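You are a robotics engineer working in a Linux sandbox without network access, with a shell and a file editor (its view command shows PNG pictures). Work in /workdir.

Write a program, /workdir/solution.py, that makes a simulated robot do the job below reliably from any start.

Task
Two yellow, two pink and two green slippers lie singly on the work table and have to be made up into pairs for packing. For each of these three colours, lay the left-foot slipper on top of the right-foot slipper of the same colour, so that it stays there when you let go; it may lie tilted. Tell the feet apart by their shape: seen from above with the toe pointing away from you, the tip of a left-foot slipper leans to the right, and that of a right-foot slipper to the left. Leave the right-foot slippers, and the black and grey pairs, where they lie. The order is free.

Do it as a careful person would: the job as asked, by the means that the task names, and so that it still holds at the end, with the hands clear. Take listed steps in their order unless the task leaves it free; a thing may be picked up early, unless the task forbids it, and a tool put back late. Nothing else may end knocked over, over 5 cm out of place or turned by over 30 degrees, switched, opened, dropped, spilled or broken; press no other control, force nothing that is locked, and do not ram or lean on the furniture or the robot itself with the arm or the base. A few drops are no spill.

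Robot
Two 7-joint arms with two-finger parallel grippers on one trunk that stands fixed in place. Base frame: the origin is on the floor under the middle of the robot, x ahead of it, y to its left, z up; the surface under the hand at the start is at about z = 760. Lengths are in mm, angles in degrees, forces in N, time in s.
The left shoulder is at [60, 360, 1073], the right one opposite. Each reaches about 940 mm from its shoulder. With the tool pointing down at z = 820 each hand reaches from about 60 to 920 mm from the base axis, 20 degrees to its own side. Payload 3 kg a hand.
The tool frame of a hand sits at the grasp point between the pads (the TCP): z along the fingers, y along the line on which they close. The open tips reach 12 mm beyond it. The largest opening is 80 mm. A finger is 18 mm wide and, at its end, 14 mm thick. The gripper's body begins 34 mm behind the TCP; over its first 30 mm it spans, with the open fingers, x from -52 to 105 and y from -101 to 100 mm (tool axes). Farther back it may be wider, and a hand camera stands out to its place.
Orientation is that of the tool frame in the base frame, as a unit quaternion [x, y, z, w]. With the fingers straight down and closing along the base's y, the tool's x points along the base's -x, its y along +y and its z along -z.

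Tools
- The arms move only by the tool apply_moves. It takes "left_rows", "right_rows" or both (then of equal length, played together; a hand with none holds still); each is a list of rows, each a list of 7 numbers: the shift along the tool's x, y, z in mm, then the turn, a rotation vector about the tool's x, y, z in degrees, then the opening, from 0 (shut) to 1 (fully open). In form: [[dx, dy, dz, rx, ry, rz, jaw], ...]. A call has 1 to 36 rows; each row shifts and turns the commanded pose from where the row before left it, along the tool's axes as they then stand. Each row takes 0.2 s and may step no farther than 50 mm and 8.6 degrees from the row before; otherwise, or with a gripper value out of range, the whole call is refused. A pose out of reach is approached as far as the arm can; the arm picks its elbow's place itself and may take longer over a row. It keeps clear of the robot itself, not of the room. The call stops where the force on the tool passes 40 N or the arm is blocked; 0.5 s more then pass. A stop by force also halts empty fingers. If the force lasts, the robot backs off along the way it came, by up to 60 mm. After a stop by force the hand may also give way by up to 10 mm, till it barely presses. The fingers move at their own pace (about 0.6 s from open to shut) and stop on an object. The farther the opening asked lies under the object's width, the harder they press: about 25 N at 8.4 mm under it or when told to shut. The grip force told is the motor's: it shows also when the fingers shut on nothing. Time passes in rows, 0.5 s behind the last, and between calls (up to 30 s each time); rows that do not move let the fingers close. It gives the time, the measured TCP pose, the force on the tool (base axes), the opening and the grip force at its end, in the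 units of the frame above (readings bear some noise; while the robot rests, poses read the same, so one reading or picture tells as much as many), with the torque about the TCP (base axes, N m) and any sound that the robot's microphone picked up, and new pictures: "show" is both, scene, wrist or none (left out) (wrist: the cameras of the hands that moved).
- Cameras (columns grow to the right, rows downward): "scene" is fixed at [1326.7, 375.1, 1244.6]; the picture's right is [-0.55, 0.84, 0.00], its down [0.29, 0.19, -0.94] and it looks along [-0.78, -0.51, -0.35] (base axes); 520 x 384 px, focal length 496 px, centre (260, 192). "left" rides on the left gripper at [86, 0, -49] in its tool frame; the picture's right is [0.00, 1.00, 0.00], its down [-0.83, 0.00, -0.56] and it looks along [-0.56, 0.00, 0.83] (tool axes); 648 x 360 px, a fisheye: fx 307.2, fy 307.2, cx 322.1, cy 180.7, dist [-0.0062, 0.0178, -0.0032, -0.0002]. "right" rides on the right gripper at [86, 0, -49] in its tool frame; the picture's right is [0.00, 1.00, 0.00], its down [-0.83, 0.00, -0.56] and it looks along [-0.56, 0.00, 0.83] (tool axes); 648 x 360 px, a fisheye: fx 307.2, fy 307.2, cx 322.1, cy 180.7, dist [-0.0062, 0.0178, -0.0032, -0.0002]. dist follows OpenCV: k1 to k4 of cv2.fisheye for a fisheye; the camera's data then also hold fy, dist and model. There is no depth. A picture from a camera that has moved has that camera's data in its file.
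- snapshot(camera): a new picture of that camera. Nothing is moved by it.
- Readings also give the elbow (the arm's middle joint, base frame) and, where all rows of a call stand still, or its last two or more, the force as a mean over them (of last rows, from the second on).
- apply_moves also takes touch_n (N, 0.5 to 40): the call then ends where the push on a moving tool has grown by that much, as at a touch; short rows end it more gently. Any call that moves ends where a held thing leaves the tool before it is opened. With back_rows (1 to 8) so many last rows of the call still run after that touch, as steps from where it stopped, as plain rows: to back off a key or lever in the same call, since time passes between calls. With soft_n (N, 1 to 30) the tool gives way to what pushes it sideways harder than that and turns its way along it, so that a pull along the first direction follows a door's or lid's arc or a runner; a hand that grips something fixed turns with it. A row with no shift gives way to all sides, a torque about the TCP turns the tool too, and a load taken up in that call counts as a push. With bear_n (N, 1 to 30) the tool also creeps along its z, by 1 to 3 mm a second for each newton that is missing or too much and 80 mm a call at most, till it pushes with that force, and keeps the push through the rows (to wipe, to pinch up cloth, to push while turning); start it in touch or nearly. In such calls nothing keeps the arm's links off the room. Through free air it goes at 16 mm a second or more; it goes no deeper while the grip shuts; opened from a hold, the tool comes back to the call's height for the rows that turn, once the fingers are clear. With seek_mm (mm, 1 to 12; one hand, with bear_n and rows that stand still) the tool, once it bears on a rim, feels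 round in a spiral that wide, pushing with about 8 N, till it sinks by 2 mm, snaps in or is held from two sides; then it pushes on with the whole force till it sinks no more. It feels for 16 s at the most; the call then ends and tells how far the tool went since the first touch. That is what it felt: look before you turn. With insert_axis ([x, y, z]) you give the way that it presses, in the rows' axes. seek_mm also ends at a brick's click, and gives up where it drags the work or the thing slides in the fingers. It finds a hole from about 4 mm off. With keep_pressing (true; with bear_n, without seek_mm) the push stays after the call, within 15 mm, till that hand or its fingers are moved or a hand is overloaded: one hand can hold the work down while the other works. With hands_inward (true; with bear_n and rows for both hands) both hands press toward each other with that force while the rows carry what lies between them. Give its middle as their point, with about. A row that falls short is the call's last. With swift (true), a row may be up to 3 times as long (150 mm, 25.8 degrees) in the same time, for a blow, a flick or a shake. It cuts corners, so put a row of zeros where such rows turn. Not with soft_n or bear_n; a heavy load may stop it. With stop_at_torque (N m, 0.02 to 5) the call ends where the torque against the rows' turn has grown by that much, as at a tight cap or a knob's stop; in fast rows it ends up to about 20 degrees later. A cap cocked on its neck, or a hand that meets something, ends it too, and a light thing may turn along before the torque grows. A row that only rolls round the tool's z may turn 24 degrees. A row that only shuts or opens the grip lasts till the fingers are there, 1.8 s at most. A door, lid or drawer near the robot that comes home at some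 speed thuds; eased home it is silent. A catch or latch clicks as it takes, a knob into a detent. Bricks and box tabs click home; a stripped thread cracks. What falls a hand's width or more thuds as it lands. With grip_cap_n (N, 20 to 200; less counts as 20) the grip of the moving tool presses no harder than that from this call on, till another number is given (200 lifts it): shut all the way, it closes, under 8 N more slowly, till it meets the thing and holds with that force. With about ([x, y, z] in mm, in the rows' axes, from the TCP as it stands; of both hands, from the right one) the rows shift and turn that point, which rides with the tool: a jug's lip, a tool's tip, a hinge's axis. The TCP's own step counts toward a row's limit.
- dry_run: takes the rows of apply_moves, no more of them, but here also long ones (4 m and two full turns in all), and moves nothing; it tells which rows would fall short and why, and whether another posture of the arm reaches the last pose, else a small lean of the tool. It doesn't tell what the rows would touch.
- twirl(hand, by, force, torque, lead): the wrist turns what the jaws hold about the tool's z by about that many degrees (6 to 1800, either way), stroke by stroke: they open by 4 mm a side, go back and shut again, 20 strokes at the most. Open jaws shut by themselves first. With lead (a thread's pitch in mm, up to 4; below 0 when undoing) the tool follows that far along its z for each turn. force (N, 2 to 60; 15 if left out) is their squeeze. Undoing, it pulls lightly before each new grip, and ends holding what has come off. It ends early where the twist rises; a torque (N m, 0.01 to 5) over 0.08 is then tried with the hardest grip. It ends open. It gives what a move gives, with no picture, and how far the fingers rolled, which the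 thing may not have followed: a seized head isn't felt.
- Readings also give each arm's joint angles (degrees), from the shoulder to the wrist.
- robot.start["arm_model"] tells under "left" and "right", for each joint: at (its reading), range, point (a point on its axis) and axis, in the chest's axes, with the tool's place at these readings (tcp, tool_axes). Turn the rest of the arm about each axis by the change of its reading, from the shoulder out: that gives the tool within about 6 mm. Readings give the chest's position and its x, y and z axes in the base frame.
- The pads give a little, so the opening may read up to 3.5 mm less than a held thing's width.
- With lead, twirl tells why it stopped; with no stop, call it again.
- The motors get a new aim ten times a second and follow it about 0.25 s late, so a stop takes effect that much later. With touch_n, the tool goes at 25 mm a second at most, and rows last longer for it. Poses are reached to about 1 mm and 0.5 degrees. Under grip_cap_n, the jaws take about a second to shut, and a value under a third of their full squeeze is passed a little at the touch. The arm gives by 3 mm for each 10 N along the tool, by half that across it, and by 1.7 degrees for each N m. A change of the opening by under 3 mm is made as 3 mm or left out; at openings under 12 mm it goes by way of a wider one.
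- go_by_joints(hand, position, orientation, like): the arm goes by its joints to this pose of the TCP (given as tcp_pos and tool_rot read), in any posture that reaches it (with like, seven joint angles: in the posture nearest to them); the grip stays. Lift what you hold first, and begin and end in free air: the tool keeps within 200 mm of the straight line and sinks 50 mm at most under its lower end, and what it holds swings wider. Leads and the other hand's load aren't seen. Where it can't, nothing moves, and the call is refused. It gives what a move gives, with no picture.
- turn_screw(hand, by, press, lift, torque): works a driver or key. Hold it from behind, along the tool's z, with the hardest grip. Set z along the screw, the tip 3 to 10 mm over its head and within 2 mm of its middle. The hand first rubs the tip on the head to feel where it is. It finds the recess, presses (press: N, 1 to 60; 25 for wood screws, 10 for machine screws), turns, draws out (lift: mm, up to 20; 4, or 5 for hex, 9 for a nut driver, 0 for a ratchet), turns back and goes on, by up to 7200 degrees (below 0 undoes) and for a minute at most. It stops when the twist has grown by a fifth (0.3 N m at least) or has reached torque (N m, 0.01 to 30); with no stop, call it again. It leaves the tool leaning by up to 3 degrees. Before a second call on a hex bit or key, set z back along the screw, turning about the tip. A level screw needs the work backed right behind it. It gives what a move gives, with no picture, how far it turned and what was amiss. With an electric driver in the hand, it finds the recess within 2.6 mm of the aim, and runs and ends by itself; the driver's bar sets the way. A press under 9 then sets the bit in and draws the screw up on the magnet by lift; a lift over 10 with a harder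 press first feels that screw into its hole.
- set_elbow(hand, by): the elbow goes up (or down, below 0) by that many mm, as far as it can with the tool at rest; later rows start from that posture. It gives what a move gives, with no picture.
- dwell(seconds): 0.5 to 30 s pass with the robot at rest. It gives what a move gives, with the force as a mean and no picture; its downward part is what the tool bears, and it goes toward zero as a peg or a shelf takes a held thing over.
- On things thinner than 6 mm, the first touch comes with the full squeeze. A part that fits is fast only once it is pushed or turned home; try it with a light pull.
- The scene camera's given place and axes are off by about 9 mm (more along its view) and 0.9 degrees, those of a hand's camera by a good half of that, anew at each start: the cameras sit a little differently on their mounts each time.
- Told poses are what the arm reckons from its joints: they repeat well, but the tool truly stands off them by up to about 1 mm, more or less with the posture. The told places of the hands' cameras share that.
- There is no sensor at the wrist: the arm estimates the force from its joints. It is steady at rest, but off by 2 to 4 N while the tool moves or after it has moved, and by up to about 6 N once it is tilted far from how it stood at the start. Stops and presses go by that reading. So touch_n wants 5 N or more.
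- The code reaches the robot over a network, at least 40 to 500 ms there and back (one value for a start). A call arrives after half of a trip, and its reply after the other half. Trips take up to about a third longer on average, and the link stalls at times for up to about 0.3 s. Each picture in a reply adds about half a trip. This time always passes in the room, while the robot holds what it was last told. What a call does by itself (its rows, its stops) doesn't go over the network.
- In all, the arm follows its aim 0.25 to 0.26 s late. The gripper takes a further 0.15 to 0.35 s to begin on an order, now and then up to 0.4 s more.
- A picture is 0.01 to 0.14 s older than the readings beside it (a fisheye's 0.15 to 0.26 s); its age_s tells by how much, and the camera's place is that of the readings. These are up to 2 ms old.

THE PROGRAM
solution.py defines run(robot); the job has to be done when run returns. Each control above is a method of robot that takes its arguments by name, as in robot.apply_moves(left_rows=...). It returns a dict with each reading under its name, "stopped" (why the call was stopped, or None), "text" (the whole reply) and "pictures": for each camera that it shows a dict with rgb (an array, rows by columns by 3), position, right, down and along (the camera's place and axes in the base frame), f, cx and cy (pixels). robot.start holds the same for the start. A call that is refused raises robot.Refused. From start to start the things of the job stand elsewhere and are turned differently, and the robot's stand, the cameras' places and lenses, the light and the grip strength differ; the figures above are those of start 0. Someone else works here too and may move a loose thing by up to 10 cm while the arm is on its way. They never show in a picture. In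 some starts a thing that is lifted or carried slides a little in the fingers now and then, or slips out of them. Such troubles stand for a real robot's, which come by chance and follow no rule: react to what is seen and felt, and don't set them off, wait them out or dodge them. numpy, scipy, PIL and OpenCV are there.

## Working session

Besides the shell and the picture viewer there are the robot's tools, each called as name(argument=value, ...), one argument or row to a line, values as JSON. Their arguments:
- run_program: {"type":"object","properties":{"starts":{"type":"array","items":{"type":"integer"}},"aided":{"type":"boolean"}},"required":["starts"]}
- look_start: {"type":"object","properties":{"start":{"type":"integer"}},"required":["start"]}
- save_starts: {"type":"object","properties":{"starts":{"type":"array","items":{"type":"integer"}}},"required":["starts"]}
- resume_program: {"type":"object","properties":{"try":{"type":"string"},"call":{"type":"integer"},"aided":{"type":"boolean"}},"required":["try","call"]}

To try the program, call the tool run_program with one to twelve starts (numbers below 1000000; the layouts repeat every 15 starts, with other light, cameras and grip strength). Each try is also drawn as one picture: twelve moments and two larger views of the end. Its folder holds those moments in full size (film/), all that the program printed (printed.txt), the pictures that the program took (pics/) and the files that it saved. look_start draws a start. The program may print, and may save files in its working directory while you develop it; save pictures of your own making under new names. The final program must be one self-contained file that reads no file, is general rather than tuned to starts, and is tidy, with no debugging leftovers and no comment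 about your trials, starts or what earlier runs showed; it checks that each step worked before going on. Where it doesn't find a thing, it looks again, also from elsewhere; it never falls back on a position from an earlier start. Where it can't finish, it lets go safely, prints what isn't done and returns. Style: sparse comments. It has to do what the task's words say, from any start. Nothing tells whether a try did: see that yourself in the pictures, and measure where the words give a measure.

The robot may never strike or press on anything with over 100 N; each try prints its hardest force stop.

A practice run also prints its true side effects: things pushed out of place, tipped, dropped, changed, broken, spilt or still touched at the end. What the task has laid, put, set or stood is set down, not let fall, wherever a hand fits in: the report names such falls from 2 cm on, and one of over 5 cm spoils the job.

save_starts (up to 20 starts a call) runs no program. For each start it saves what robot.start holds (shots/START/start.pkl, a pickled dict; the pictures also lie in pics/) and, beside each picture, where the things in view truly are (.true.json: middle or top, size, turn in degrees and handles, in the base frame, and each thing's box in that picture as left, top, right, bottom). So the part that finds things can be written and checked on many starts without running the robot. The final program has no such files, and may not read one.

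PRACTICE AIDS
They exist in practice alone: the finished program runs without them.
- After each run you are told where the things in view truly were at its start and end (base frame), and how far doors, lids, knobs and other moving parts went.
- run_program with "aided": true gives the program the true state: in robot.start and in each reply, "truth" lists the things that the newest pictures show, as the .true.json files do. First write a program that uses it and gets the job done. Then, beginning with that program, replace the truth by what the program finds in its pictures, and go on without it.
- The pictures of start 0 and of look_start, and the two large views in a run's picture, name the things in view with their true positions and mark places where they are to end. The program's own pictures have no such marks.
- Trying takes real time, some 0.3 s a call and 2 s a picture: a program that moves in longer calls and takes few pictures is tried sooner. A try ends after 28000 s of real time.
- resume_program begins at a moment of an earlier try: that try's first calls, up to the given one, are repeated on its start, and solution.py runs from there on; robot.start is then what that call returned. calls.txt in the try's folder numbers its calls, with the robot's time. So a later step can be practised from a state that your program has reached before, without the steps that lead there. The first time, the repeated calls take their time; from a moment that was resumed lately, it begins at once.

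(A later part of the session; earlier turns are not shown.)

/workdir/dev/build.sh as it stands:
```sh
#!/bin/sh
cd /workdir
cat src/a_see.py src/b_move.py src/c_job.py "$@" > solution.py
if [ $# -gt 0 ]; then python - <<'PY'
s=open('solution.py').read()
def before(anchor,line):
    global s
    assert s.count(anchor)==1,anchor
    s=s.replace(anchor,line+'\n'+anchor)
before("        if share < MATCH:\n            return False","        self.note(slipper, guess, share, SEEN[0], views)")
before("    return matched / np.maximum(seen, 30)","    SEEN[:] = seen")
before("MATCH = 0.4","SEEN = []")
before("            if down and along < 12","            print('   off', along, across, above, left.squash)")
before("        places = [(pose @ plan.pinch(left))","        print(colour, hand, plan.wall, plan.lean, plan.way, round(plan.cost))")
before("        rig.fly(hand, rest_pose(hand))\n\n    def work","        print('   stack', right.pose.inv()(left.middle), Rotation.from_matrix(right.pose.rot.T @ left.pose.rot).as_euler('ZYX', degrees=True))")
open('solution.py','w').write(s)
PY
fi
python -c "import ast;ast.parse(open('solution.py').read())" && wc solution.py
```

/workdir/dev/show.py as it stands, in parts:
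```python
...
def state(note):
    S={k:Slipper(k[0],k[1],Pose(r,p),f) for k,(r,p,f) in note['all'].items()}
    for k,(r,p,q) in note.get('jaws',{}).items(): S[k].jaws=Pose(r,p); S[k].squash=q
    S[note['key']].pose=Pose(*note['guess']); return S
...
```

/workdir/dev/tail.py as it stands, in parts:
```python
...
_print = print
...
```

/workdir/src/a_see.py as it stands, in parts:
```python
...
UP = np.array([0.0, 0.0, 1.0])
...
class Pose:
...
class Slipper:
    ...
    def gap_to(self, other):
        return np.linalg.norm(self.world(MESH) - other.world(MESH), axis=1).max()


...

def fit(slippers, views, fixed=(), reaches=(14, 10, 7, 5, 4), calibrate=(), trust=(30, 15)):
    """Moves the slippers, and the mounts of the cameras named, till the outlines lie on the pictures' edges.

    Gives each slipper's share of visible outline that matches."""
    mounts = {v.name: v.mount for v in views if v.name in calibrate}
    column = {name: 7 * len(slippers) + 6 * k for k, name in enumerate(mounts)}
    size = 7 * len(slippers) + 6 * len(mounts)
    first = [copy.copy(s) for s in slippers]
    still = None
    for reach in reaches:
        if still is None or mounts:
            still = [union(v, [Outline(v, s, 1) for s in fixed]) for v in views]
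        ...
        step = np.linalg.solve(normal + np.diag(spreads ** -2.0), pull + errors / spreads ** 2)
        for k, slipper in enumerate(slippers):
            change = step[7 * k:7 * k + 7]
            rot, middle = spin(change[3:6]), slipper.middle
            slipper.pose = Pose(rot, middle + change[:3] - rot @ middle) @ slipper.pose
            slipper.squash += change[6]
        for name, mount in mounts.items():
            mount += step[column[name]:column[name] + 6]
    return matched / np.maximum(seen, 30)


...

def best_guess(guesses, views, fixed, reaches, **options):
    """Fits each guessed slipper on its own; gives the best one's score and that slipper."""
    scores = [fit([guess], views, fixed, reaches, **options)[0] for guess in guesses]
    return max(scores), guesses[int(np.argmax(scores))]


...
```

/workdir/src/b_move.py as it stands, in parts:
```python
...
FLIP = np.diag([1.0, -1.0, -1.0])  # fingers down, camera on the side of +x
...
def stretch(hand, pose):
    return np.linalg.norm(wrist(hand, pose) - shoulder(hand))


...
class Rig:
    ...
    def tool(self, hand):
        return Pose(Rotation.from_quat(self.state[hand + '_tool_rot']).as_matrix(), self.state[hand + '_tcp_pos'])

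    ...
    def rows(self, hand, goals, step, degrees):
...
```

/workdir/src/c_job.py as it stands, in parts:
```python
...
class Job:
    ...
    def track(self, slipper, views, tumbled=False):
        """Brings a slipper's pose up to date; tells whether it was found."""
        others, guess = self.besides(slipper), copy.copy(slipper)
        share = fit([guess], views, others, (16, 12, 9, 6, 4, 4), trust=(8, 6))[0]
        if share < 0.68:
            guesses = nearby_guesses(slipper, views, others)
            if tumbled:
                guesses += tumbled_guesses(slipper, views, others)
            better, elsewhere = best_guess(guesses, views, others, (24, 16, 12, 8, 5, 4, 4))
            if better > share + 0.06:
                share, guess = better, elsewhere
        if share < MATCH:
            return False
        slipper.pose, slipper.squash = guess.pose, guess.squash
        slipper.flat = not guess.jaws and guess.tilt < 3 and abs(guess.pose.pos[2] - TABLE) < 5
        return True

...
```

```bash
cd /workdir && python - <<'EOF'
a=open('src/a_see.py').read()
a=a.replace("def fit(slippers, views, fixed=(), reaches=(14, 10, 7, 5, 4), calibrate=(), trust=(30, 15)):",
"def fit(slippers, views, fixed=(), reaches=(14, 10, 7, 5, 4), calibrate=(), trust=(30, 15), if_hidden=0.0):")
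a=a.replace("Gives each slipper's share of visible outline that matches.","Gives each slipper's share of visible outline that matches; it tends to if_hidden where next to none is visible.")
a=a.replace("    return matched / np.maximum(seen, 30)\n","    return (matched + if_hidden * np.maximum(30 - seen, 0)) / np.maximum(seen, 30)\n")
a=a.replace("""def best_guess(guesses, views, fixed, reaches, **options):""","""def best_guess(guesses, views, fixed, reaches):""")
a=a.replace("fit([guess], views, fixed, reaches, **options)[0]","fit([guess], views, fixed, reaches)[0]")
open('src/a_see.py','w').write(a)
c=open('src/c_job.py').read()
c=c.replace("(16, 12, 9, 6, 4, 4), trust=(8, 6))[0]","(16, 12, 9, 6, 4, 4), trust=(8, 6), if_hidden=0.7)[0]")
c=c.replace("if better > share + 0.06:","if better > share + min(0.05 + elsewhere.gap_to(slipper) / 1500, 0.2):")
open('src/c_job.py','w').write(c)
s=open('dev/build.sh').read()
s=s.replace('"    return matched / np.maximum(seen, 30)"','"    return (matched + if_hidden"')
open('dev/build.sh','w').write(s)
EOF
grep -n "best_guess(" src/*.py; awk 'length>120{print FILENAME": "FNR": "length}' src/*.py; dev/build.sh dev/tail.py; grep -h -A1 "stack" runs/023_start*/said.txt | grep stack | awk '{$1=$1};1' | tr '\n' ';'; echo; grep -h -B1 "   stack" runs/023_start*/said.txt | wc -l; for r in runs/023_start*; do grep "  off\|stop:" $r/said.txt | sed 's/.*stop:.*/T/; s/ *off //' | awk '{printf "%s | ", ($1=="T"?"T":$1" "$2" "$3)}'; echo; done
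```

```text
src/a_see.py:417:def best_guess(guesses, views, fixed, reaches):
src/a_see.py:425:    options = [[best_guess([lying(slipper.colour, foot, *slipper.pose.pos[:2], slipper.heading + half_turn)
src/c_job.py:68:            better, elsewhere = best_guess(guesses, views, others, (24, 16, 12, 8, 5, 4, 4))
 1175  6333 52796 solution.py
stack [-19. 2.1 101.1] [ -1.2 -19.6 1.8];stack [ -7. 1.5 100.7] [-178.5 23.6 -1.6];stack [-17.4 0.6 90.7] [ -0.8 -19.2 1.7];stack [ -7.7 0.6 104.6] [-179.4 24.3 -1.6];stack [-19.5 7.6 96.8] [ 2.1 -19.2 -2.8];stack [-19.2 6.5 90.7] [ -0.5 -19.1 -2. ];stack [-62.6 164.8 30.2] [ 4.7 0.2 -1. ];stack [-23.1 0.7 100.5] [ -1.8 -19.3 2.1];stack [-19.4 5.3 97. ] [ 1.1 -19.2 -2.3];stack [-20.2 0.8 90.1] [ -0.5 -18.8 1.7];stack [-17.3 9.2 103.2] [ -3.3 -20. -1.2];stack [ -6.6 3.5 100.1] [-176.9 23.5 -0.1];stack [-16.6 2.8 91.1] [ -1.4 -19.3 2.2];stack [-19.2 5.6 101. ] [ 0.7 -19.5 -0.2];stack [ -7.4 2.4 100.8] [-177.2 23.7 0.9];stack [-19.9 5.1 89.7] [ -0.1 -19.4 -2.9];stack [ -8.6 0.8 103.9] [178.5 23.5 -2.9];stack [-8.4 0.2 99.7] [178.8 23.7 -3.9];stack [-19.5 5.5 91.1] [ 1.1 -19.4 -0.8];stack [ -8. -3.3 103.6] [178.2 23.5 -4.8];stack [-21.1 6.1 96.7] [ 0.6 -19.3 -2.2];stack [-17.9 4.8 90.7] [ -0.9 -19.3 -1.8];stack [-18.9 5.2 102.4] [ 0.4 -19.8 -2.1];stack [ -7.3 -0.2 100.3] [179.7 23.6 -0.8];stack [-18.7 2.5 91.2] [ 0.7 -19.3 2. ];stack [ -8.4 2.2 102.9] [-178.5 23.3 -1.8];stack [-6.3 2.1 99.7] [-177.7 23.9 0.3];stack [-19.5 7.8 90.6] [ -1.2 -19.1 -1.6];stack [ -4.7 -185.8 31.4] [166.9 0.2 0.2];stack [ -7.1 0.5 104.6] [177. 22.9 -3.4];stack [-20.3 2. 96.9] [ -0.6 -19. 1.6];stack [-19.3 2.1 90.8] [ -0.8 -19. 2.1];stack [-18.6 5.3 101.2] [ -1.4 -19.6 -0.5];stack [-18.8 5.4 96.6] [ 4.5 -19.5 -1.6];stack [-17.4 10.1 90.5] [ -1.7 -19.4 -2.9];stack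 [-21.1 0.7 100.4] [ -1.9 -18.7 3.3];stack [-22.5 7.1 95.8] [ 2.9 -19.1 -3. ];stack [-20.4 8.6 90.2] [ -1.3 -19.2 -2. ];
113
44.3 124.8 19.9 | 5.4 0.88 14.8 | T | 0.88 0.41 3.4 | 34.9 166.6 0.68 | 8.3 0.41 14.2 | T | 1.1 0.67 1.3 | 2.1 123.9 25.2 | 4.8 0.57 16.2 | T | 1.8 1.5 1.8 | 
43.6 175.8 38.2 | 4.1 0.43 15.5 | T | 2.0 0.72 4.3 | 34.7 97.6 36.4 | 4.9 1.1 16.5 | T | 2.0 1.6 4.1 | 1.8 120.7 24.3 | 4.5 0.17 15.7 | T | 2.5 0.04 3.9 | 
98.8 13.5 49.8 | 0.05 0.78 15.1 | T | 0.45 0.75 2.4 | 61.3 166.1 13.0 | 3.7 1.7 14.6 | 6.1 0.06 15.9 | 4.0 2.2 5.6 | 35.6 100.6 40.6 | 5.7 0.24 15.4 | T | 1.7 0.04 3.9 | 35.4 110.1 37.8 | 4.2 1.2 14.5 | T | 4.0 0.07 4.7 | 
72.4 110.6 58.7 | 3.6 1.5 17.3 | T | 0.91 0.49 1.3 | 93.7 172.3 19.6 | 4.7 0.72 15.9 | T | 1.6 0.73 5.6 | 1.1 122.0 27.0 | 3.1 0.31 16.3 | T | 1.2 0.76 2.6 | 
5.8 134.5 33.3 | 5.5 0.25 15.1 | T | 3.1 0.48 5.5 | 42.1 134.8 0.95 | 5.3 2.0 16.4 | 1.1 0.76 4.6 | T | 45.2 92.5 11.6 | 4.3 3.9 12.6 | 4.9 0.26 17.2 | T | 4.0 2.1 8.0 | 
26.8 162.7 13.8 | 4.3 0.47 14.7 | 4.8 0.92 15.6 | T | 2.1 0.03 4.7 | 64.4 135.2 8.2 | 8.2 0.74 15.8 | 0.96 0.69 5.9 | 41.1 116.8 39.6 | 4.3 0.01 17.0 | T | 3.0 1.3 3.4 | 
60.8 133.9 43.8 | 5.4 2.0 13.6 | 2.3 0.43 7.3 | 35.5 102.5 41.7 | 4.5 0.44 16.5 | T | 2.7 1.4 4.7 | 2.7 121.9 27.0 | 4.6 0.06 15.8 | T | 2.6 0.18 3.7 | 
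89.8 131.4 1.7 | 6.4 0.58 14.3 | T | 0.93 0.01 3.4 | 91.8 150.4 46.3 | 5.3 1.7 14.6 | T | 1.6 0.21 5.1 | 2.0 123.9 21.8 | 5.5 1.5 14.4 | T | 1.9 0.56 3.4 | 
10.5 162.9 26.4 | 3.8 0.54 14.3 | 2.7 0.81 7.5 | 74.1 103.5 40.5 | 4.5 0.53 14.7 | 2.8 0.49 6.0 | 1.7 120.0 24.2 | 5.4 1.2 13.2 | T | 2.1 0.52 4.4 | 
26.5 6.2 52.1 | 1.8 1.8 16.4 | T | 0.19 0.51 1.7 | 18.3 184.2 15.0 | 5.3 0.16 14.7 | 2.7 1.1 5.5 | 34.0 103.2 37.6 | 5.5 0.44 15.6 | T | 3.1 0.07 4.5 | 2.0 124.5 24.7 | 6.1 0.46 15.2 | T | 2.0 0.56 3.0 | 
42.5 132.1 51.3 | 4.1 0.37 15.3 | T | 0.95 0.82 4.1 | 33.7 94.5 33.8 | 5.6 0.61 14.8 | T | 1.4 0.49 3.9 | 2.1 120.3 26.5 | 5.6 2.5 16.2 | 5.5 0.71 15.0 | T | 0.82 0.30 3.6 | 
124.8 198.9 12.1 | 5.3 0.98 14.0 | T | 0.52 1.2 5.2 | 34.9 96.9 39.5 | 4.0 0.30 14.5 | 3.1 0.78 7.2 | 1.2 119.3 24.2 | 5.7 0.56 13.7 | 2.8 0.29 6.2 | 
```

run_program(
  starts=[102,103,104,105,106,107,108,109,110,111,112,113],
)

```text
start 102: the program ran to its end; ended at 303 s after 201 calls; force stops 0; side effects: none; picture: runs/024_start102/film.png
truly, at the start (base frame, mm): yellow left-foot slipper middle [508.0, -36.0, 798.0], turned -81.0 degrees; yellow right-foot slipper middle [499.0, -192.0, 798.0], turned -78.0 degrees; pink left-foot slipper middle [413.0, 208.0, 796.0], turned -84.0 degrees; pink right-foot slipper middle [427.0, 83.0, 796.0], turned -84.0 degrees; green left-foot slipper middle [768.0, 86.0, 800.0], turned -84.0 degrees; green right-foot slipper middle [784.0, -54.0, 800.0], turned -84.0 degrees; black right-foot slipper middle [633.0, 310.0, 801.0], turned -168.0 degrees; black left-foot slipper middle [609.0, 420.0, 832.0], turned 12.0 degrees; loop tie middle [529.0, -339.0, 782.0]; loop tie middle [529.0, -340.0, 783.0]; loop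 tie middle [525.0, -345.0, 783.0]; loop tie middle [526.0, -328.0, 776.0]; loop tie middle [530.0, -332.0, 778.0]; loop tie middle [524.0, -350.0, 783.0]; loop tie middle [525.0, -352.0, 783.0]; grey right-foot slipper middle [776.0, 308.0, 800.0], turned -177.0 degrees
truly, at the end (base frame, mm): yellow left-foot slipper middle [477.0, -192.0, 864.0], turned -78.0 degrees; yellow right-foot slipper middle [500.0, -193.0, 798.0], turned -78.0 degrees; pink left-foot slipper middle [405.0, 85.0, 858.0], turned -86.0 degrees; pink right-foot slipper middle [427.0, 83.0, 796.0], turned -84.0 degrees; green left-foot slipper middle [760.0, -55.0, 869.0], turned -85.0 degrees; green right-foot slipper middle [784.0, -54.0, 800.0], turned -84.0 degrees; loop tie middle [522.0, -360.0, 782.0]; loop tie middle [525.0, -356.0, 782.0]; loop tie middle [524.0, -350.0, 783.0]; loop tie middle [525.0, -352.0, 783.0]; loop tie middle [525.0, -345.0, 783.0]; loop tie middle [529.0, -340.0, 783.0]; loop tie middle [529.0, -339.0, 782.0]; black left-foot slipper middle [609.0, 420.0, 832.0], turned 12.0 degrees; clear plastic bag middle [539.0, -362.0, 777.0]; loop tie middle [530.0, -332.0, 778.0]
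green right -1 30 1 0
yellow left 1 30 1 3
pink right -1 30 1 1
a pink slipper has been moved
pink right -1 40 1 4
green pair: done
yellow pair: done
pink pair: done

start 103: the program ran to its end; ended at 270 s after 175 calls; force stops 0; side effects: none; picture: runs/024_start103/film.png
truly, at the start (base frame, mm): yellow left-foot slipper middle [530.0, -61.0, 798.0], turned -93.0 degrees; yellow right-foot slipper middle [416.0, -189.0, 798.0], turned -100.0 degrees; pink left-foot slipper middle [489.0, 197.0, 796.0], turned -96.0 degrees; pink right-foot slipper middle [476.0, 72.0, 796.0], turned -96.0 degrees; green left-foot slipper middle [811.0, 3.0, 800.0], turned -96.0 degrees; green right-foot slipper middle [796.0, -138.0, 800.0], turned -96.0 degrees; black right-foot slipper middle [726.0, 250.0, 801.0], turned -180.0 degrees; black left-foot slipper middle [726.0, 363.0, 832.0], turned 0.0 degrees; hang tag middle [433.0, 339.0, 773.0], turned -131.0 degrees; hang tag middle [439.0, 337.0, 765.0], turned 76.0 degrees; hang tag middle [419.0, 313.0, 766.0], turned -48.0 degrees; hang tag middle [434.0, 348.0, 772.0], turned 59.0 degrees; hang tag middle [445.0, 349.0, 766.0], turned -122.0 degrees; hang tag middle [413.0, 329.0, 774.0], turned -10.0 degrees; hang tag middle [418.0, 340.0, 775.0], turned -64.0 degrees; beige tray middle [486.0, 383.0, 767.0], turned -96.0 degrees
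truly, at the end (base frame, mm): yellow left-foot slipper middle [395.0, -180.0, 864.0], turned -100.0 degrees; yellow right-foot slipper middle [416.0, -189.0, 798.0], turned -100.0 degrees; pink left-foot slipper middle [456.0, 79.0, 858.0], turned -98.0 degrees; pink right-foot slipper middle [477.0, 72.0, 796.0], turned -96.0 degrees; green left-foot slipper middle [775.0, -131.0, 869.0], turned -98.0 degrees; green right-foot slipper middle [797.0, -138.0, 800.0], turned -96.0 degrees; loop tie middle [480.0, -372.0, 783.0]; loop tie middle [475.0, -381.0, 782.0]; loop tie middle [480.0, -374.0, 783.0]; loop tie middle [479.0, -378.0, 782.0]; loop tie middle [482.0, -368.0, 783.0]; loop tie middle [487.0, -364.0, 783.0]; loop tie middle [487.0, -362.0, 782.0]; clear plastic bag middle [492.0, -387.0, 777.0]; hang tag middle [415.0, 355.0, 777.0], turned 80.0 degrees; loop tie middle [489.0, -356.0, 778.0]
green right -1 30 1 0
yellow left 1 30 1 2
pink right -1 30 1 1
green pair: done
yellow pair: done
pink pair: done

start 104: the program ran to its end; ended at 289 s after 201 calls; force stops 0; side effects: none; picture: runs/024_start104/film.png
truly, at the start (base frame, mm): yellow left-foot slipper middle [524.0, -122.0, 798.0], turned -81.0 degrees; yellow right-foot slipper middle [496.0, -230.0, 798.0], turned -85.0 degrees; pink left-foot slipper middle [432.0, 122.0, 796.0], turned -84.0 degrees; pink right-foot slipper middle [445.0, -3.0, 796.0], turned -84.0 degrees; green left-foot slipper middle [786.0, -2.0, 800.0], turned -84.0 degrees; green right-foot slipper middle [881.0, -119.0, 800.0], turned 93.0 degrees; black right-foot slipper middle [653.0, 223.0, 801.0], turned -168.0 degrees; black left-foot slipper middle [630.0, 333.0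, 832.0], turned 12.0 degrees; grey right-foot slipper middle [796.0, 219.0, 800.0], turned -177.0 degrees; grey left-foot slipper middle [790.0, 327.0, 829.0], turned 3.0 degrees; loop tie middle [544.0, -426.0, 782.0]; loop tie middle [544.0, -427.0, 783.0]; loop tie middle [541.0, -415.0, 776.0]; loop tie middle [545.0, -419.0, 778.0]; loop tie middle [540.0, -432.0, 783.0]; loop tie middle [539.0, -437.0, 783.0]
truly, at the end (base frame, mm): yellow left-foot slipper middle [472.0, -228.0, 863.0], turned -83.0 degrees; yellow right-foot slipper middle [497.0, -230.0, 798.0], turned -85.0 degrees; pink left-foot slipper middle [424.0, -4.0, 858.0], turned -86.0 degrees; pink right-foot slipper middle [445.0, -3.0, 796.0], turned -84.0 degrees; green left-foot slipper middle [891.0, -122.0, 873.0], turned -87.0 degrees; green right-foot slipper middle [880.0, -120.0, 800.0], turned 93.0 degrees; loop tie middle [540.0, -432.0, 783.0]; loop tie middle [539.0, -437.0, 783.0]; loop tie middle [544.0, -427.0, 783.0]; loop tie middle [544.0, -426.0, 782.0]; loop tie middle [539.0, -439.0, 783.0]; loop tie middle [539.0, -443.0, 782.0]; loop tie middle [536.0, -447.0, 782.0]; loop tie middle [545.0, -419.0, 778.0]; loop tie middle [541.0, -415.0, 776.0]; clear plastic bag middle [554.0, -449.0, 777.0]
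green right -1 50 -1 12
yellow left 1 30 1 15
a yellow slipper has been moved
yellow left 1 40 1 12
pink right -1 30 1 2
green pair: done
yellow pair: done
pink pair: done

start 105: the program ran to its end; ended at 261 s after 170 calls; force stops 0; side effects: none; picture: runs/024_start105/film.png
truly, at the start (base frame, mm): yellow left-foot slipper middle [512.0, -94.0, 798.0], turned -86.0 degrees; yellow right-foot slipper middle [475.0, -198.0, 798.0], turned -90.0 degrees; pink left-foot slipper middle [440.0, 158.0, 796.0], turned -89.0 degrees; pink right-foot slipper middle [410.0, 42.0, 796.0], turned -86.0 degrees; green left-foot slipper middle [783.0, 3.0, 800.0], turned -89.0 degrees; green right-foot slipper middle [832.0, -167.0, 800.0], turned -94.0 degrees; loop tie middle [505.0, -398.0, 782.0]; loop tie middle [505.0, -399.0, 783.0]; loop tie middle [500.0, -404.0, 783.0]; loop tie middle [503.0, -387.0, 776.0]; loop tie middle [499.0, -408.0, 783.0]; loop tie middle [506.0, -391.0, 778.0]; loop tie middle [499.0, -410.0, 783.0]; loop tie middle [499.0, -414.0, 782.0]; loop tie middle [496.0, -418.0, 782.0]; tie bundle middle [497.0, -406.0, 772.0]
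truly, at the end (base frame, mm): yellow left-foot slipper middle [452.0, -191.0, 864.0], turned -91.0 degrees; yellow right-foot slipper middle [475.0, -199.0, 798.0], turned -90.0 degrees; pink left-foot slipper middle [390.0, 40.0, 858.0], turned -87.0 degrees; pink right-foot slipper middle [410.0, 42.0, 796.0], turned -86.0 degrees; green left-foot slipper middle [811.0, -166.0, 870.0], turned -95.0 degrees; green right-foot slipper middle [833.0, -167.0, 800.0], turned -94.0 degrees; loop tie middle [499.0, -408.0, 783.0]; loop tie middle [500.0, -404.0, 783.0]; loop tie middle [499.0, -410.0, 783.0]; loop tie middle [505.0, -399.0, 783.0]; loop tie middle [499.0, -414.0, 782.0]; loop tie middle [496.0, -418.0, 782.0]; loop tie middle [505.0, -398.0, 782.0]; loop tie middle [506.0, -391.0, 778.0]; loop tie middle [503.0, -387.0, 776.0]; clear plastic bag middle [513.0, -422.0, 777.0]
green right -1 30 1 0
yellow left 1 30 1 14
pink right -1 30 1 12
green pair: done
yellow pair: done
pink pair: done

start 106: the program ran to its end; ended at 300 s after 205 calls; force stops 0; side effects: none; picture: runs/024_start106/film.png
truly, at the start (base frame, mm): yellow left-foot slipper middle [506.0, -48.0, 798.0], turned -82.0 degrees; yellow right-foot slipper middle [415.0, -206.0, 798.0], turned 86.0 degrees; pink left-foot slipper middle [414.0, 198.0, 796.0], turned -85.0 degrees; pink right-foot slipper middle [426.0, 72.0, 796.0], turned -85.0 degrees; green left-foot slipper middle [768.0, 71.0, 800.0], turned -85.0 degrees; green right-foot slipper middle [781.0, -70.0, 800.0], turned -85.0 degrees; loop tie middle [523.0, -351.0, 782.0]; loop tie middle [523.0, -352.0, 783.0]; loop tie middle [521.0, -340.0, 776.0]; loop tie middle [524.0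, -344.0, 778.0]; loop tie middle [519.0, -357.0, 783.0]; loop tie middle [518.0, -362.0, 783.0]; loop tie middle [519.0, -364.0, 783.0]; loop tie middle [519.0, -368.0, 782.0]; loop tie middle [516.0, -372.0, 782.0]; black right-foot slipper middle [636.0, 297.0, 801.0], turned -169.0 degrees
truly, at the end (base frame, mm): yellow left-foot slipper middle [426.0, -207.0, 867.0], turned -93.0 degrees; yellow right-foot slipper middle [414.0, -206.0, 798.0], turned 86.0 degrees; pink left-foot slipper middle [406.0, 72.0, 858.0], turned -83.0 degrees; pink right-foot slipper middle [426.0, 72.0, 796.0], turned -85.0 degrees; green left-foot slipper middle [759.0, -68.0, 870.0], turned -87.0 degrees; green right-foot slipper middle [782.0, -69.0, 800.0], turned -85.0 degrees; loop tie middle [516.0, -372.0, 782.0]; loop tie middle [518.0, -362.0, 783.0]; loop tie middle [519.0, -364.0, 783.0]; loop tie middle [519.0, -368.0, 782.0]; loop tie middle [519.0, -357.0, 783.0]; loop tie middle [523.0, -352.0, 783.0]; loop tie middle [523.0, -351.0, 782.0]; clear plastic bag middle [533.0, -374.0, 777.0]; black left-foot slipper middle [614.0, 407.0, 832.0], turned 11.0 degrees; loop tie middle [524.0, -344.0, 778.0]
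truly, parts that move: spray bottle trigger turns from 0 (shut) to 20 (open) degrees: -0 at the start, -0 to -0 on the way, -0 at the end
green right -1 30 1 0
a green slipper has been moved
green left -1 40 1 11
yellow right 1 30 -1 3
pink right -1 30 1 1
green pair: done
yellow pair: done
pink pair: done

start 107: the program ran to its end; ended at 292 s after 202 calls; force stops 0; side effects: none; picture: runs/024_start107/film.png
truly, at the start (base frame, mm): yellow left-foot slipper middle [429.0, -144.0, 798.0], turned -89.0 degrees; yellow right-foot slipper middle [385.0, -277.0, 798.0], turned 85.0 degrees; pink left-foot slipper middle [369.0, 111.0, 796.0], turned -92.0 degrees; pink right-foot slipper middle [365.0, -15.0, 796.0], turned -92.0 degrees; green left-foot slipper middle [704.0, -59.0, 800.0], turned -92.0 degrees; green right-foot slipper middle [700.0, -200.0, 800.0], turned -92.0 degrees; hang tag middle [291.0, 222.0, 766.0], turned -44.0 degrees; hang tag middle [283.0, 237.0, 774.0], turned -6.0 degrees; loop tie middle [408.0, -447.0, 782.0]; hang tag middle [281.0, 218.0, 764.0], turned -100.0 degrees; loop tie middle [408.0, -448.0, 783.0]; hang tag middle [302.0, 249.0, 773.0], turned -127.0 degrees; loop tie middle [409.0, -440.0, 778.0]; loop tie middle [407.0, -436.0, 776.0]; hang tag middle [287.0, 248.0, 775.0], turned -60.0 degrees; hang tag middle [271.0, 242.0, 778.0], turned -180.0 degrees
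truly, at the end (base frame, mm): yellow left-foot slipper middle [395.0, -277.0, 867.0], turned -95.0 degrees; yellow right-foot slipper middle [383.0, -279.0, 798.0], turned 84.0 degrees; pink left-foot slipper middle [344.0, -6.0, 858.0], turned -91.0 degrees; pink right-foot slipper middle [366.0, -15.0, 796.0], turned -92.0 degrees; green left-foot slipper middle [679.0, -193.0, 870.0], turned -94.0 degrees; green right-foot slipper middle [700.0, -200.0, 800.0], turned -92.0 degrees; loop tie middle [408.0, -448.0, 783.0]; loop tie middle [408.0, -447.0, 782.0]; loop tie middle [403.0, -453.0, 783.0]; loop tie middle [401.0, -457.0, 783.0]; loop tie middle [402.0, -459.0, 783.0]; loop tie middle [409.0, -440.0, 778.0]; loop tie middle [401.0, -463.0, 782.0]; loop tie middle [407.0, -436.0, 776.0]; loop tie middle [398.0, -467.0, 782.0]; clear plastic bag middle [414.0, -471.0, 777.0]
green right -1 30 1 0
yellow left 1 30 -1 4
pink right -1 30 1 3
stopped in row 5 (right hand): the force on the tool changed by as much as was asked; the commanded pose now lies on the row's line, as far along as the tool got
pink left -1 30 1 6
green pair: done
yellow pair: done
pink pair: done

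start 108: the program ran to its end; ended at 245 s after 169 calls; force stops 0; side effects: none; picture: runs/024_start108/film.png
truly, at the start (base frame, mm): yellow left-foot slipper middle [472.0, -188.0, 798.0], turned -88.0 degrees; yellow right-foot slipper middle [445.0, -337.0, 798.0], turned 101.0 degrees; pink left-foot slipper middle [411.0, 67.0, 796.0], turned -91.0 degrees; pink right-foot slipper middle [368.0, -60.0, 796.0], turned -89.0 degrees; green left-foot slipper middle [747.0, -102.0, 800.0], turned -91.0 degrees; green right-foot slipper middle [783.0, -270.0, 800.0], turned 108.0 degrees; loop tie middle [453.0, -491.0, 782.0]; loop tie middle [453.0, -492.0, 783.0]; loop tie middle [448.0, -497.0, 783.0]; loop tie middle [454.0, -485.0, 778.0]; loop tie middle [446.0, -501.0, 783.0]; loop tie middle [447.0, -503.0, 783.0]; loop tie middle [451.0, -480.0, 776.0]; loop tie middle [446.0, -507.0, 782.0]; loop tie middle [443.0, -511.0, 782.0]; clear plastic bag middle [459.0, -515.0, 777.0]
truly, at the end (base frame, mm): yellow left-foot slipper middle [456.0, -334.0, 867.0], turned -78.0 degrees; yellow right-foot slipper middle [445.0, -338.0, 798.0], turned 101.0 degrees; pink left-foot slipper middle [349.0, -50.0, 858.0], turned -91.0 degrees; pink right-foot slipper middle [368.0, -60.0, 796.0], turned -89.0 degrees; green left-foot slipper middle [793.0, -259.0, 872.0], turned -73.0 degrees; green right-foot slipper middle [782.0, -269.0, 800.0], turned 107.0 degrees; loop tie middle [453.0, -491.0, 782.0]; loop tie middle [453.0, -492.0, 783.0]; loop tie middle [448.0, -497.0, 783.0]; loop tie middle [454.0, -485.0, 778.0]; loop tie middle [446.0, -501.0, 783.0]; loop tie middle [451.0, -480.0, 776.0]; loop tie middle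 [447.0, -503.0, 783.0]; loop tie middle [446.0, -507.0, 782.0]; loop tie middle [443.0, -511.0, 782.0]; clear plastic bag middle [459.0, -515.0, 777.0]
green right -1 30 -1 0
yellow right 1 30 -1 3
pink left -1 30 1 11
green pair: done
yellow pair: done
pink pair: done

start 109: the program ran to its end; ended at 286 s after 201 calls; force stops 0; side effects: none; picture: runs/024_start109/film.png
truly, at the start (base frame, mm): yellow left-foot slipper middle [452.0, -58.0, 798.0], turned -91.0 degrees; yellow right-foot slipper middle [406.0, -159.0, 798.0], turned -95.0 degrees; pink left-foot slipper middle [403.0, 199.0, 796.0], turned -94.0 degrees; pink right-foot slipper middle [394.0, 73.0, 796.0], turned -94.0 degrees; green left-foot slipper middle [730.0, 15.0, 800.0], turned -94.0 degrees; green right-foot slipper middle [791.0, -127.0, 800.0], turned 84.0 degrees; black left-foot slipper middle [634.0, 372.0, 832.0], turned 2.0 degrees; black right-foot slipper middle [638.0, 260.0, 801.0], turned -178.0 degrees; grey left-foot slipper middle [791.0, 339.0, 829.0], turned -7.0 degrees; grey right-foot slipper middle [778.0, 232.0, 800.0], turned 173.0 degrees; loop tie middle [419.0, -360.0, 782.0]; loop tie middle [419.0, -361.0, 783.0]; loop tie middle [421.0, -354.0, 778.0]; loop tie middle [418.0, -349.0, 776.0]; loop tie middle [414.0, -366.0, 783.0]; loop tie middle [412.0, -370.0, 783.0]
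truly, at the end (base frame, mm): yellow left-foot slipper middle [384.0, -152.0, 864.0], turned -94.0 degrees; yellow right-foot slipper middle [406.0, -160.0, 798.0], turned -95.0 degrees; pink left-foot slipper middle [374.0, 79.0, 858.0], turned -96.0 degrees; pink right-foot slipper middle [394.0, 73.0, 796.0], turned -94.0 degrees; green left-foot slipper middle [803.0, -132.0, 873.0], turned -98.0 degrees; green right-foot slipper middle [791.0, -126.0, 800.0], turned 84.0 degrees; loop tie middle [412.0, -370.0, 783.0]; loop tie middle [412.0, -372.0, 783.0]; loop tie middle [414.0, -366.0, 783.0]; loop tie middle [411.0, -376.0, 782.0]; loop tie middle [419.0, -361.0, 783.0]; loop tie middle [419.0, -360.0, 782.0]; loop tie middle [408.0, -380.0, 782.0]; clear plastic bag middle [424.0, -385.0, 777.0]; loop tie middle [421.0, -354.0, 778.0]; loop tie middle [418.0, -349.0, 776.0]
green right -1 30 -1 0
a green slipper has been moved
green right -1 40 -1 11
yellow left 1 30 1 13
pink right -1 30 1 1
green pair: done
yellow pair: done
pink pair: done

start 110: the program ran to its end; ended at 265 s after 169 calls; force stops 0; side effects: none; picture: runs/024_start110/film.png
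truly, at the start (base frame, mm): yellow left-foot slipper middle [487.0, -77.0, 798.0], turned -93.0 degrees; yellow right-foot slipper middle [423.0, -230.0, 798.0], turned -91.0 degrees; pink left-foot slipper middle [445.0, 181.0, 796.0], turned -96.0 degrees; pink right-foot slipper middle [432.0, 56.0, 796.0], turned -96.0 degrees; green left-foot slipper middle [767.0, -11.0, 800.0], turned -96.0 degrees; green right-foot slipper middle [813.0, -164.0, 800.0], turned -107.0 degrees; loop tie middle [445.0, -378.0, 782.0]; loop tie middle [445.0, -379.0, 783.0]; loop tie middle [448.0, -372.0, 778.0]; loop tie middle [440.0, -383.0, 783.0]; loop tie middle [445.0, -367.0, 776.0]; loop tie middle [438.0, -388.0, 783.0]; loop tie middle [438.0, -390.0, 783.0]; loop tie middle [438.0, -394.0, 782.0]; loop tie middle [434.0, -397.0, 782.0]; clear plastic bag middle [450.0, -402.0, 777.0]
truly, at the end (base frame, mm): yellow left-foot slipper middle [412.0, -228.0, 867.0], turned 90.0 degrees; yellow right-foot slipper middle [423.0, -229.0, 798.0], turned -91.0 degrees; pink left-foot slipper middle [413.0, 63.0, 858.0], turned -97.0 degrees; pink right-foot slipper middle [433.0, 56.0, 796.0], turned -96.0 degrees; green left-foot slipper middle [796.0, -153.0, 870.0], turned -110.0 degrees; green right-foot slipper middle [814.0, -164.0, 800.0], turned -107.0 degrees; loop tie middle [438.0, -388.0, 783.0]; loop tie middle [440.0, -383.0, 783.0]; loop tie middle [438.0, -390.0, 783.0]; loop tie middle [445.0, -379.0, 783.0]; loop tie middle [438.0, -394.0, 782.0]; loop tie middle [445.0, -378.0, 782.0]; loop tie middle [434.0, -397.0, 782.0]; loop tie middle [448.0, -372.0, 778.0]; clear plastic bag middle [450.0, -402.0, 777.0]; loop tie middle [445.0, -367.0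, 776.0]
green right -1 30 1 0
yellow right 1 30 -1 5
pink right -1 30 1 0
green pair: done
yellow pair: done
pink pair: done

start 111: the program ran to its end; ended at 258 s after 170 calls; force stops 0; side effects: none; picture: runs/024_start111/film.png
truly, at the start (base frame, mm): yellow left-foot slipper middle [441.0, -198.0, 798.0], turned -93.0 degrees; yellow right-foot slipper middle [391.0, -297.0, 798.0], turned -97.0 degrees; pink left-foot slipper middle [401.0, 60.0, 796.0], turned -96.0 degrees; pink right-foot slipper middle [387.0, -65.0, 796.0], turned -96.0 degrees; green left-foot slipper middle [722.0, -136.0, 800.0], turned -96.0 degrees; green right-foot slipper middle [747.0, -300.0, 800.0], turned 91.0 degrees; black right-foot slipper middle [638.0, 112.0, 801.0], turned 180.0 degrees; grey right-foot slipper middle [778.0, 79.0, 800.0], turned 171.0 degrees; black left-foot slipper middle [639.0, 225.0, 832.0], turned 0.0 degrees; grey left-foot slipper middle [795.0, 185.0, 829.0], turned -9.0 degrees; loop tie middle [396.0, -499.0, 782.0]; loop tie middle [396.0, -500.0, 783.0]; loop tie middle [391.0, -504.0, 783.0]; loop tie middle [398.0, -493.0, 778.0]; loop tie middle [396.0, -487.0, 776.0]; loop tie middle [389.0, -508.0, 783.0]
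truly, at the end (base frame, mm): yellow left-foot slipper middle [378.0, -300.0, 866.0], turned 82.0 degrees; yellow right-foot slipper middle [392.0, -297.0, 798.0], turned -97.0 degrees; pink left-foot slipper middle [368.0, -56.0, 858.0], turned -98.0 degrees; pink right-foot slipper middle [388.0, -65.0, 796.0], turned -96.0 degrees; green left-foot slipper middle [758.0, -299.0, 873.0], turned -89.0 degrees; green right-foot slipper middle [746.0, -300.0, 800.0], turned 91.0 degrees; loop tie middle [396.0, -499.0, 782.0]; loop tie middle [396.0, -500.0, 783.0]; loop tie middle [391.0, -504.0, 783.0]; loop tie middle [398.0, -493.0, 778.0]; loop tie middle [396.0, -487.0, 776.0]; loop tie middle [389.0, -508.0, 783.0]; loop tie middle [389.0, -510.0, 783.0]; loop tie middle [388.0, -514.0, 782.0]; loop tie middle [384.0, -518.0, 782.0]; clear plastic bag middle [401.0, -523.0, 777.0]
green right -1 30 -1 0
yellow right 1 30 -1 20
pink left -1 30 1 3
green pair: done
yellow pair: done
pink pair: done

start 112: the program ran to its end; ended at 317 s after 215 calls; force stops 0; side effects: none; picture: runs/024_start112/film.png
truly, at the start (base frame, mm): yellow left-foot slipper middle [483.0, -5.0, 798.0], turned -81.0 degrees; yellow right-foot slipper middle [456.0, -113.0, 798.0], turned -85.0 degrees; pink left-foot slipper middle [390.0, 239.0, 796.0], turned -84.0 degrees; pink right-foot slipper middle [403.0, 114.0, 796.0], turned -84.0 degrees; green left-foot slipper middle [800.0, 126.0, 800.0], turned 101.0 degrees; green right-foot slipper middle [848.0, -46.0, 801.0], turned 114.0 degrees; black left-foot slipper middle [587.0, 451.0, 832.0], turned 12.0 degrees; black right-foot slipper middle [610.0, 341.0, 801.0], turned -168.0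 degrees; loop tie middle [504.0, -308.0, 782.0]; loop tie middle [504.0, -310.0, 783.0]; loop tie middle [501.0, -297.0, 776.0]; loop tie middle [505.0, -302.0, 778.0]; loop tie middle [500.0, -315.0, 783.0]; loop tie middle [499.0, -319.0, 783.0]; loop tie middle [500.0, -321.0, 783.0]; loop tie middle [500.0, -325.0, 782.0]
truly, at the end (base frame, mm): yellow left-foot slipper middle [435.0, -113.0, 864.0], turned -85.0 degrees; yellow right-foot slipper middle [456.0, -113.0, 798.0], turned -85.0 degrees; pink left-foot slipper middle [383.0, 116.0, 858.0], turned -86.0 degrees; pink right-foot slipper middle [403.0, 114.0, 796.0], turned -84.0 degrees; green left-foot slipper middle [858.0, -39.0, 873.0], turned -67.0 degrees; green right-foot slipper middle [847.0, -45.0, 800.0], turned 114.0 degrees; loop tie middle [497.0, -329.0, 782.0]; loop tie middle [500.0, -325.0, 782.0]; loop tie middle [500.0, -321.0, 783.0]; black left-foot slipper middle [587.0, 451.0, 832.0], turned 12.0 degrees; loop tie middle [499.0, -319.0, 783.0]; loop tie middle [500.0, -315.0, 783.0]; loop tie middle [504.0, -310.0, 783.0]; loop tie middle [504.0, -308.0, 782.0]; clear plastic bag middle [514.0, -331.0, 777.0]; loop tie middle [505.0, -302.0, 778.0]
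green left -1 10 0 34
green right -1 50 -1 5
yellow left 1 30 1 12
pink right -1 30 1 1
green pair: done
yellow pair: done
pink pair: done

start 113: the program ran to its end; ended at 295 s after 191 calls; force stops 0; side effects: none; picture: runs/024_start113/film.png
truly, at the start (base frame, mm): yellow left-foot slipper middle [427.0, -151.0, 798.0], turned -89.0 degrees; yellow right-foot slipper middle [384.0, -253.0, 798.0], turned -93.0 degrees; pink left-foot slipper middle [369.0, 104.0, 796.0], turned -92.0 degrees; pink right-foot slipper middle [364.0, -22.0, 796.0], turned -92.0 degrees; green left-foot slipper middle [754.0, -70.0, 800.0], turned -96.0 degrees; green right-foot slipper middle [698.0, -209.0, 800.0], turned -92.0 degrees; loop tie middle [403.0, -443.0, 776.0]; loop tie middle [404.0, -454.0, 782.0]; loop tie middle [406.0, -447.0, 778.0]; loop tie middle [404.0, -455.0, 783.0]; loop tie middle [399.0, -460.0, 783.0]; loop tie middle [398.0, -464.0, 783.0]; loop tie middle [398.0, -466.0, 783.0]; loop tie middle [397.0, -470.0, 782.0]; loop tie middle [394.0, -474.0, 782.0]; clear plastic bag middle [411.0, -478.0, 777.0]
truly, at the end (base frame, mm): yellow left-foot slipper middle [363.0, -246.0, 864.0], turned -91.0 degrees; yellow right-foot slipper middle [385.0, -254.0, 798.0], turned -93.0 degrees; pink left-foot slipper middle [343.0, -17.0, 858.0], turned -94.0 degrees; pink right-foot slipper middle [365.0, -22.0, 796.0], turned -92.0 degrees; green left-foot slipper middle [674.0, -203.0, 869.0], turned -96.0 degrees; green right-foot slipper middle [698.0, -209.0, 800.0], turned -92.0 degrees; hang tag middle [282.0, 212.0, 764.0], turned -101.0 degrees; hang tag middle [292.0, 216.0, 766.0], turned -44.0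 degrees; hang tag middle [270.0, 216.0, 767.0], turned -12.0 degrees; hang tag middle [273.0, 223.0, 770.0], turned 174.0 degrees; hang tag middle [267.0, 225.0, 773.0], turned -64.0 degrees; hang tag middle [284.0, 231.0, 774.0], turned -7.0 degrees; hang tag middle [267.0, 228.0, 771.0], turned 43.0 degrees; hang tag middle [272.0, 236.0, 778.0], turned 180.0 degrees; hang tag middle [288.0, 242.0, 775.0], turned -60.0 degrees; hang tag middle [265.0, 241.0, 777.0], turned -39.0 degrees
green right -1 30 1 10
the green slipper slipped out
green right -1 40 1 2
yellow left 1 10 1 16
pink right -1 30 1 3
the right hand fell short of its goal
the right hand fell short of its goal
green pair: done
yellow pair: done
pink pair: done
```

```bash
cd /workdir && sed -n '/^pink right/,$p' runs/024_start107/said.txt | cut -c1-120 | head -24; echo; sed -n '/^pink right/,$p' runs/024_start113/said.txt | cut -c1-120; tail -22 runs/024_start113/calls.txt | cut -c1-260; head -22 runs/024_start113/said.txt | cut -c1-140
```

```text
pink right -1 30 1 3
   t 162 v43 p+1 share 0.67 seen 318 moved 1.3 
   t 162 v43 p-1 share 0.79 seen 303 moved 1.9 
   t 169 v45 p+1 share 0.68 seen 284 moved 1.7 
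   t 169 v45 p-1 share 0.73 seen 172 moved 1.9 
   t 173 stop: stopped in row 5 (right hand): the force on the tool changed by as much as was asked; the commanded pose 
stopped in row 5 (right hand): the force on the tool changed by as much as was asked; the commanded pose now lies on the
   t 208 v47 g-1 share 0.86 seen 335 moved 1.5 
   t 208 v47 g+1 share 0.83 seen 478 moved 1.7 
   t 208 v47 y+1 share 0.84 seen 351 moved 3.8 
   t 208 v47 y-1 share 0.89 seen 390 moved 0.7 
   t 208 v47 p+1 share 0.81 seen 581 moved 39.2 
   t 208 v47 p-1 share 0.81 seen 625 moved 2.6 
pink left -1 30 1 6
   t 217 v54 p+1 share 0.91 seen 265 moved 1.5 
   t 217 v54 p-1 share 0.85 seen 278 moved 1.1 
   t 224 v56 p+1 share 0.92 seen 219 moved 0.9 
   t 224 v56 p-1 share 0.69 seen 249 moved 0.9 
   t 228 v58 p+1 share 0.89 seen 169 moved 0.8 
   t 228 v58 p-1 share 0.71 seen 209 moved 0.6 
   t 237 v60 p+1 share 0.93 seen 269 moved 8.4 
   t 237 v60 p-1 share 0.76 seen 352 moved 0.4 
   off 37.2 110.8 9.7 0.30
   t 245 v63 p+1 share 0.95 seen 211 moved 1.7 

pink right -1 30 1 3
   t 246 v56 p+1 share 0.80 seen 298 moved 0.8 
   t 246 v56 p-1 share 0.90 seen 303 moved 1.4 
   t 253 v58 p+1 share 0.79 seen 274 moved 1.1 
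   t 253 v58 p-1 share 0.87 seen 163 moved 0.9 
   t 258 v60 p+1 share 0.78 seen 223 moved 0.7 
   t 258 v60 p-1 share 0.66 seen 162 moved 1.3 
   t 268 v62 p+1 share 0.89 seen 218 moved 9.4 
   t 268 v62 p-1 share 0.67 seen 179 moved 1.4 
   off 2.1 121.2 25.8 0.30
   t 278 v65 p+1 share 0.92 seen 164 moved 2.7 
   t 278 v65 p-1 share 0.86 seen 202 moved 1.8 
   off 4.1 0.14 16.9 0.29
   t 282 stop: stopped in row 6 (right hand): the force on the tool changed by as much as was asked; the commanded pose 
   t 283 v68 p+1 share 0.94 seen 122 moved 2.8 
   t 283 v68 p-1 share 0.85 seen 162 moved 0.7 
   off 1.2 0.72 3.3 0.30
the right hand fell short of its goal
the right hand fell short of its goal
green pair: done
yellow pair: done
pink pair: done
170 268.2 s snapshot
171 268.5 s snapshot
172 277.0 s apply_moves
173 278.1 s dwell
174 278.3 s snapshot
175 278.6 s snapshot
176 278.9 s snapshot
177 280.1 s apply_moves
178 282.0 s apply_moves
179 283.2 s dwell
180 283.4 s snapshot
181 283.6 s snapshot
182 283.9 s snapshot
183 285.4 s apply_moves
184 286.6 s dwell
185 289.5 s apply_moves
186 290.4 s apply_moves
187 291.2 s apply_moves
188 292.2 s apply_moves
189 293.1 s apply_moves
190 294.0 s apply_moves
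191 295.2 s apply_moves
green right -1 30 1 10
   t 50 v7 g+1 share 0.90 seen 333 moved 0.3 
   t 50 v7 g-1 share 0.87 seen 289 moved 0.4 
   t 57 v9 g+1 share 0.87 seen 290 moved 0.9 
   t 57 v9 g-1 share 0.87 seen 188 moved 1.1 
   t 61 v11 g+1 share 0.85 seen 246 moved 0.7 
   t 61 v11 g-1 share 0.90 seen 148 moved 1.3 
   t 69 stop: stopped in row 4 (right hand): the held thing left the tool; the commanded pose is now the measured one
the green slipper slipped out
   t 108 v13 g+1 share 0.84 seen 615 moved 65.0 
   t 108 v13 g-1 share 0.87 seen 817 moved 1.0 
   t 108 v13 y+1 share 0.87 seen 527 moved 0.3 
   t 108 v13 y-1 share 0.86 seen 511 moved 0.2 
   t 108 v13 p+1 share 0.85 seen 635 moved 0.2 
   t 108 v13 p-1 share 0.82 seen 642 moved 0.3 
green right -1 40 1 2
   t 120 v20 g+1 share 0.90 seen 349 moved 1.0 
   t 120 v20 g-1 share 0.84 seen 248 moved 1.0 
   t 127 v22 g+1 share 0.89 seen 278 moved 0.8 
   t 127 v22 g-1 share 0.79 seen 133 moved 1.5 
   t 132 v24 g+1 share 0.84 seen 265 moved 0.3 
   t 132 v24 g-1 share 0.86 seen 112 moved 1.0 
```

View /workdir/runs/024_start113/film.png

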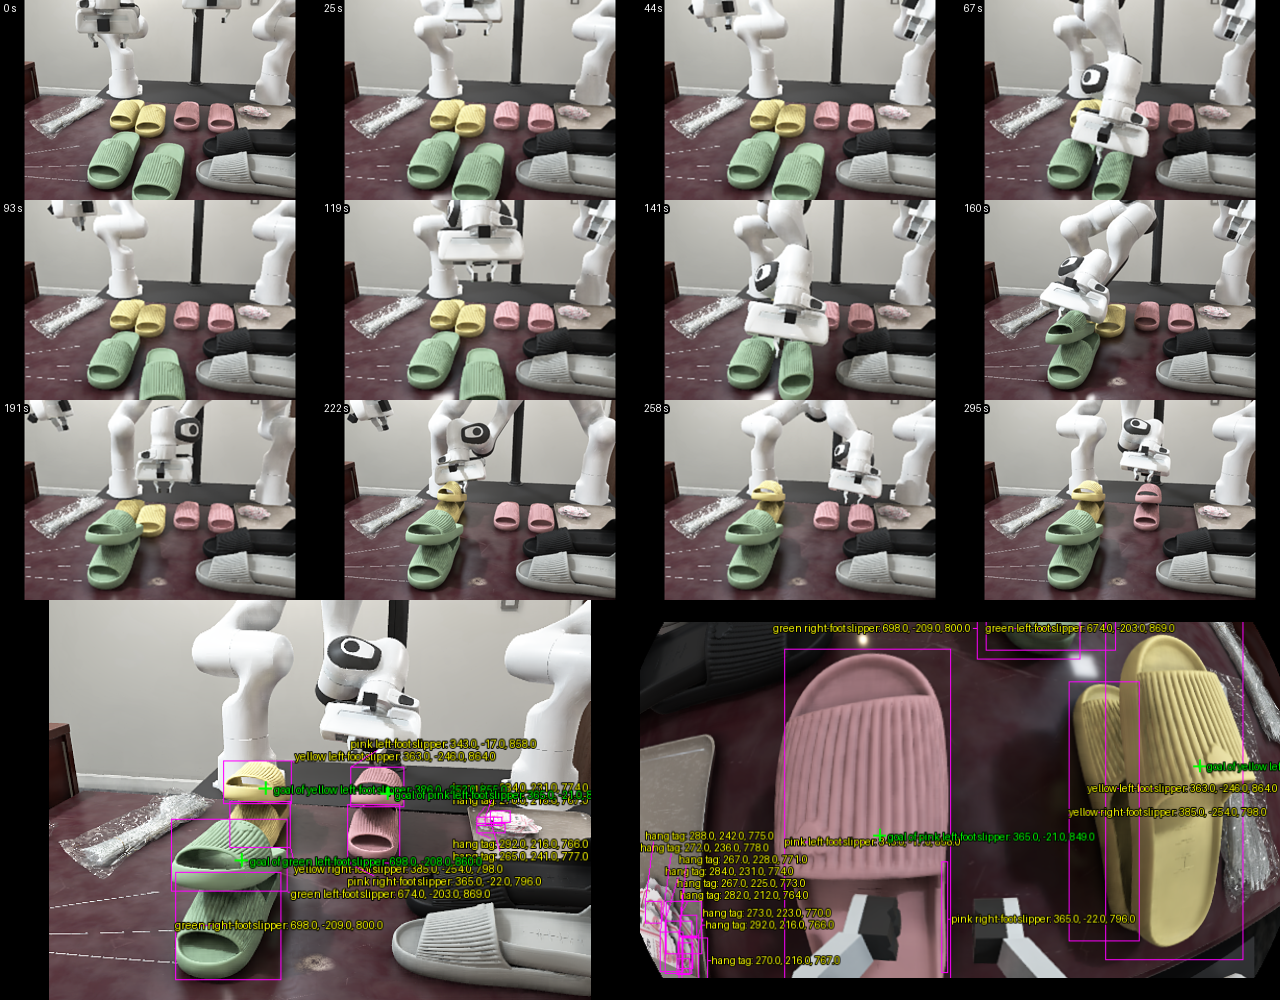

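```bash
cd /workdir && cat > dev/exp_stuck.py <<'EOF'


def run(robot):
    rig = Rig(robot)
    hand = 'right'
    rig.opening[hand] = 26
    def show(tag):
        t = rig.tool(hand)
        _print(tag, t.pos, t.rot[:, 2].round(2), 'stretch %.0f' % stretch(hand, t), rig.state[hand + '_joint angles'], rig.state[hand + '_elbow'])
    _print([(j['at'], j['range']) for j in robot.start['arm_model']['right']['joints']] if 'arm_model' in robot.start and 'joints' in robot.start['arm_model']['right'] else str(robot.start.get('arm_model'))[:900])
    _print('left', rig.tool('left').pos, rig.state['left_elbow'])
    show('start')
    t = rig.tool(hand)
    for name, g in [('up60', t + UP * 60), ('up140', t + UP * 140), ('up140 fwd40', t + [40, 0, 140]), ('up140 right40', t + [0, -40, 140]), ('up140 left40', t + [0, 40, 140]),
                    ('up140 straighten', Pose(FLIP, t.pos + UP * 140))]:
        _print(name, robot.dry_run(right_rows=rig.rows(hand, [g], 15, 7.5))['text'][:500])
    r = robot.apply_moves(right_rows=rig.rows(hand, [t + UP * 100], 40, 7.5))
    rig.state.update(r)
    _print(r['text'][:700])
    show('after')
EOF
dev/build.sh dev/tail.py dev/exp_stuck.py
```

```text
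 1195  6451 53884 solution.py
```

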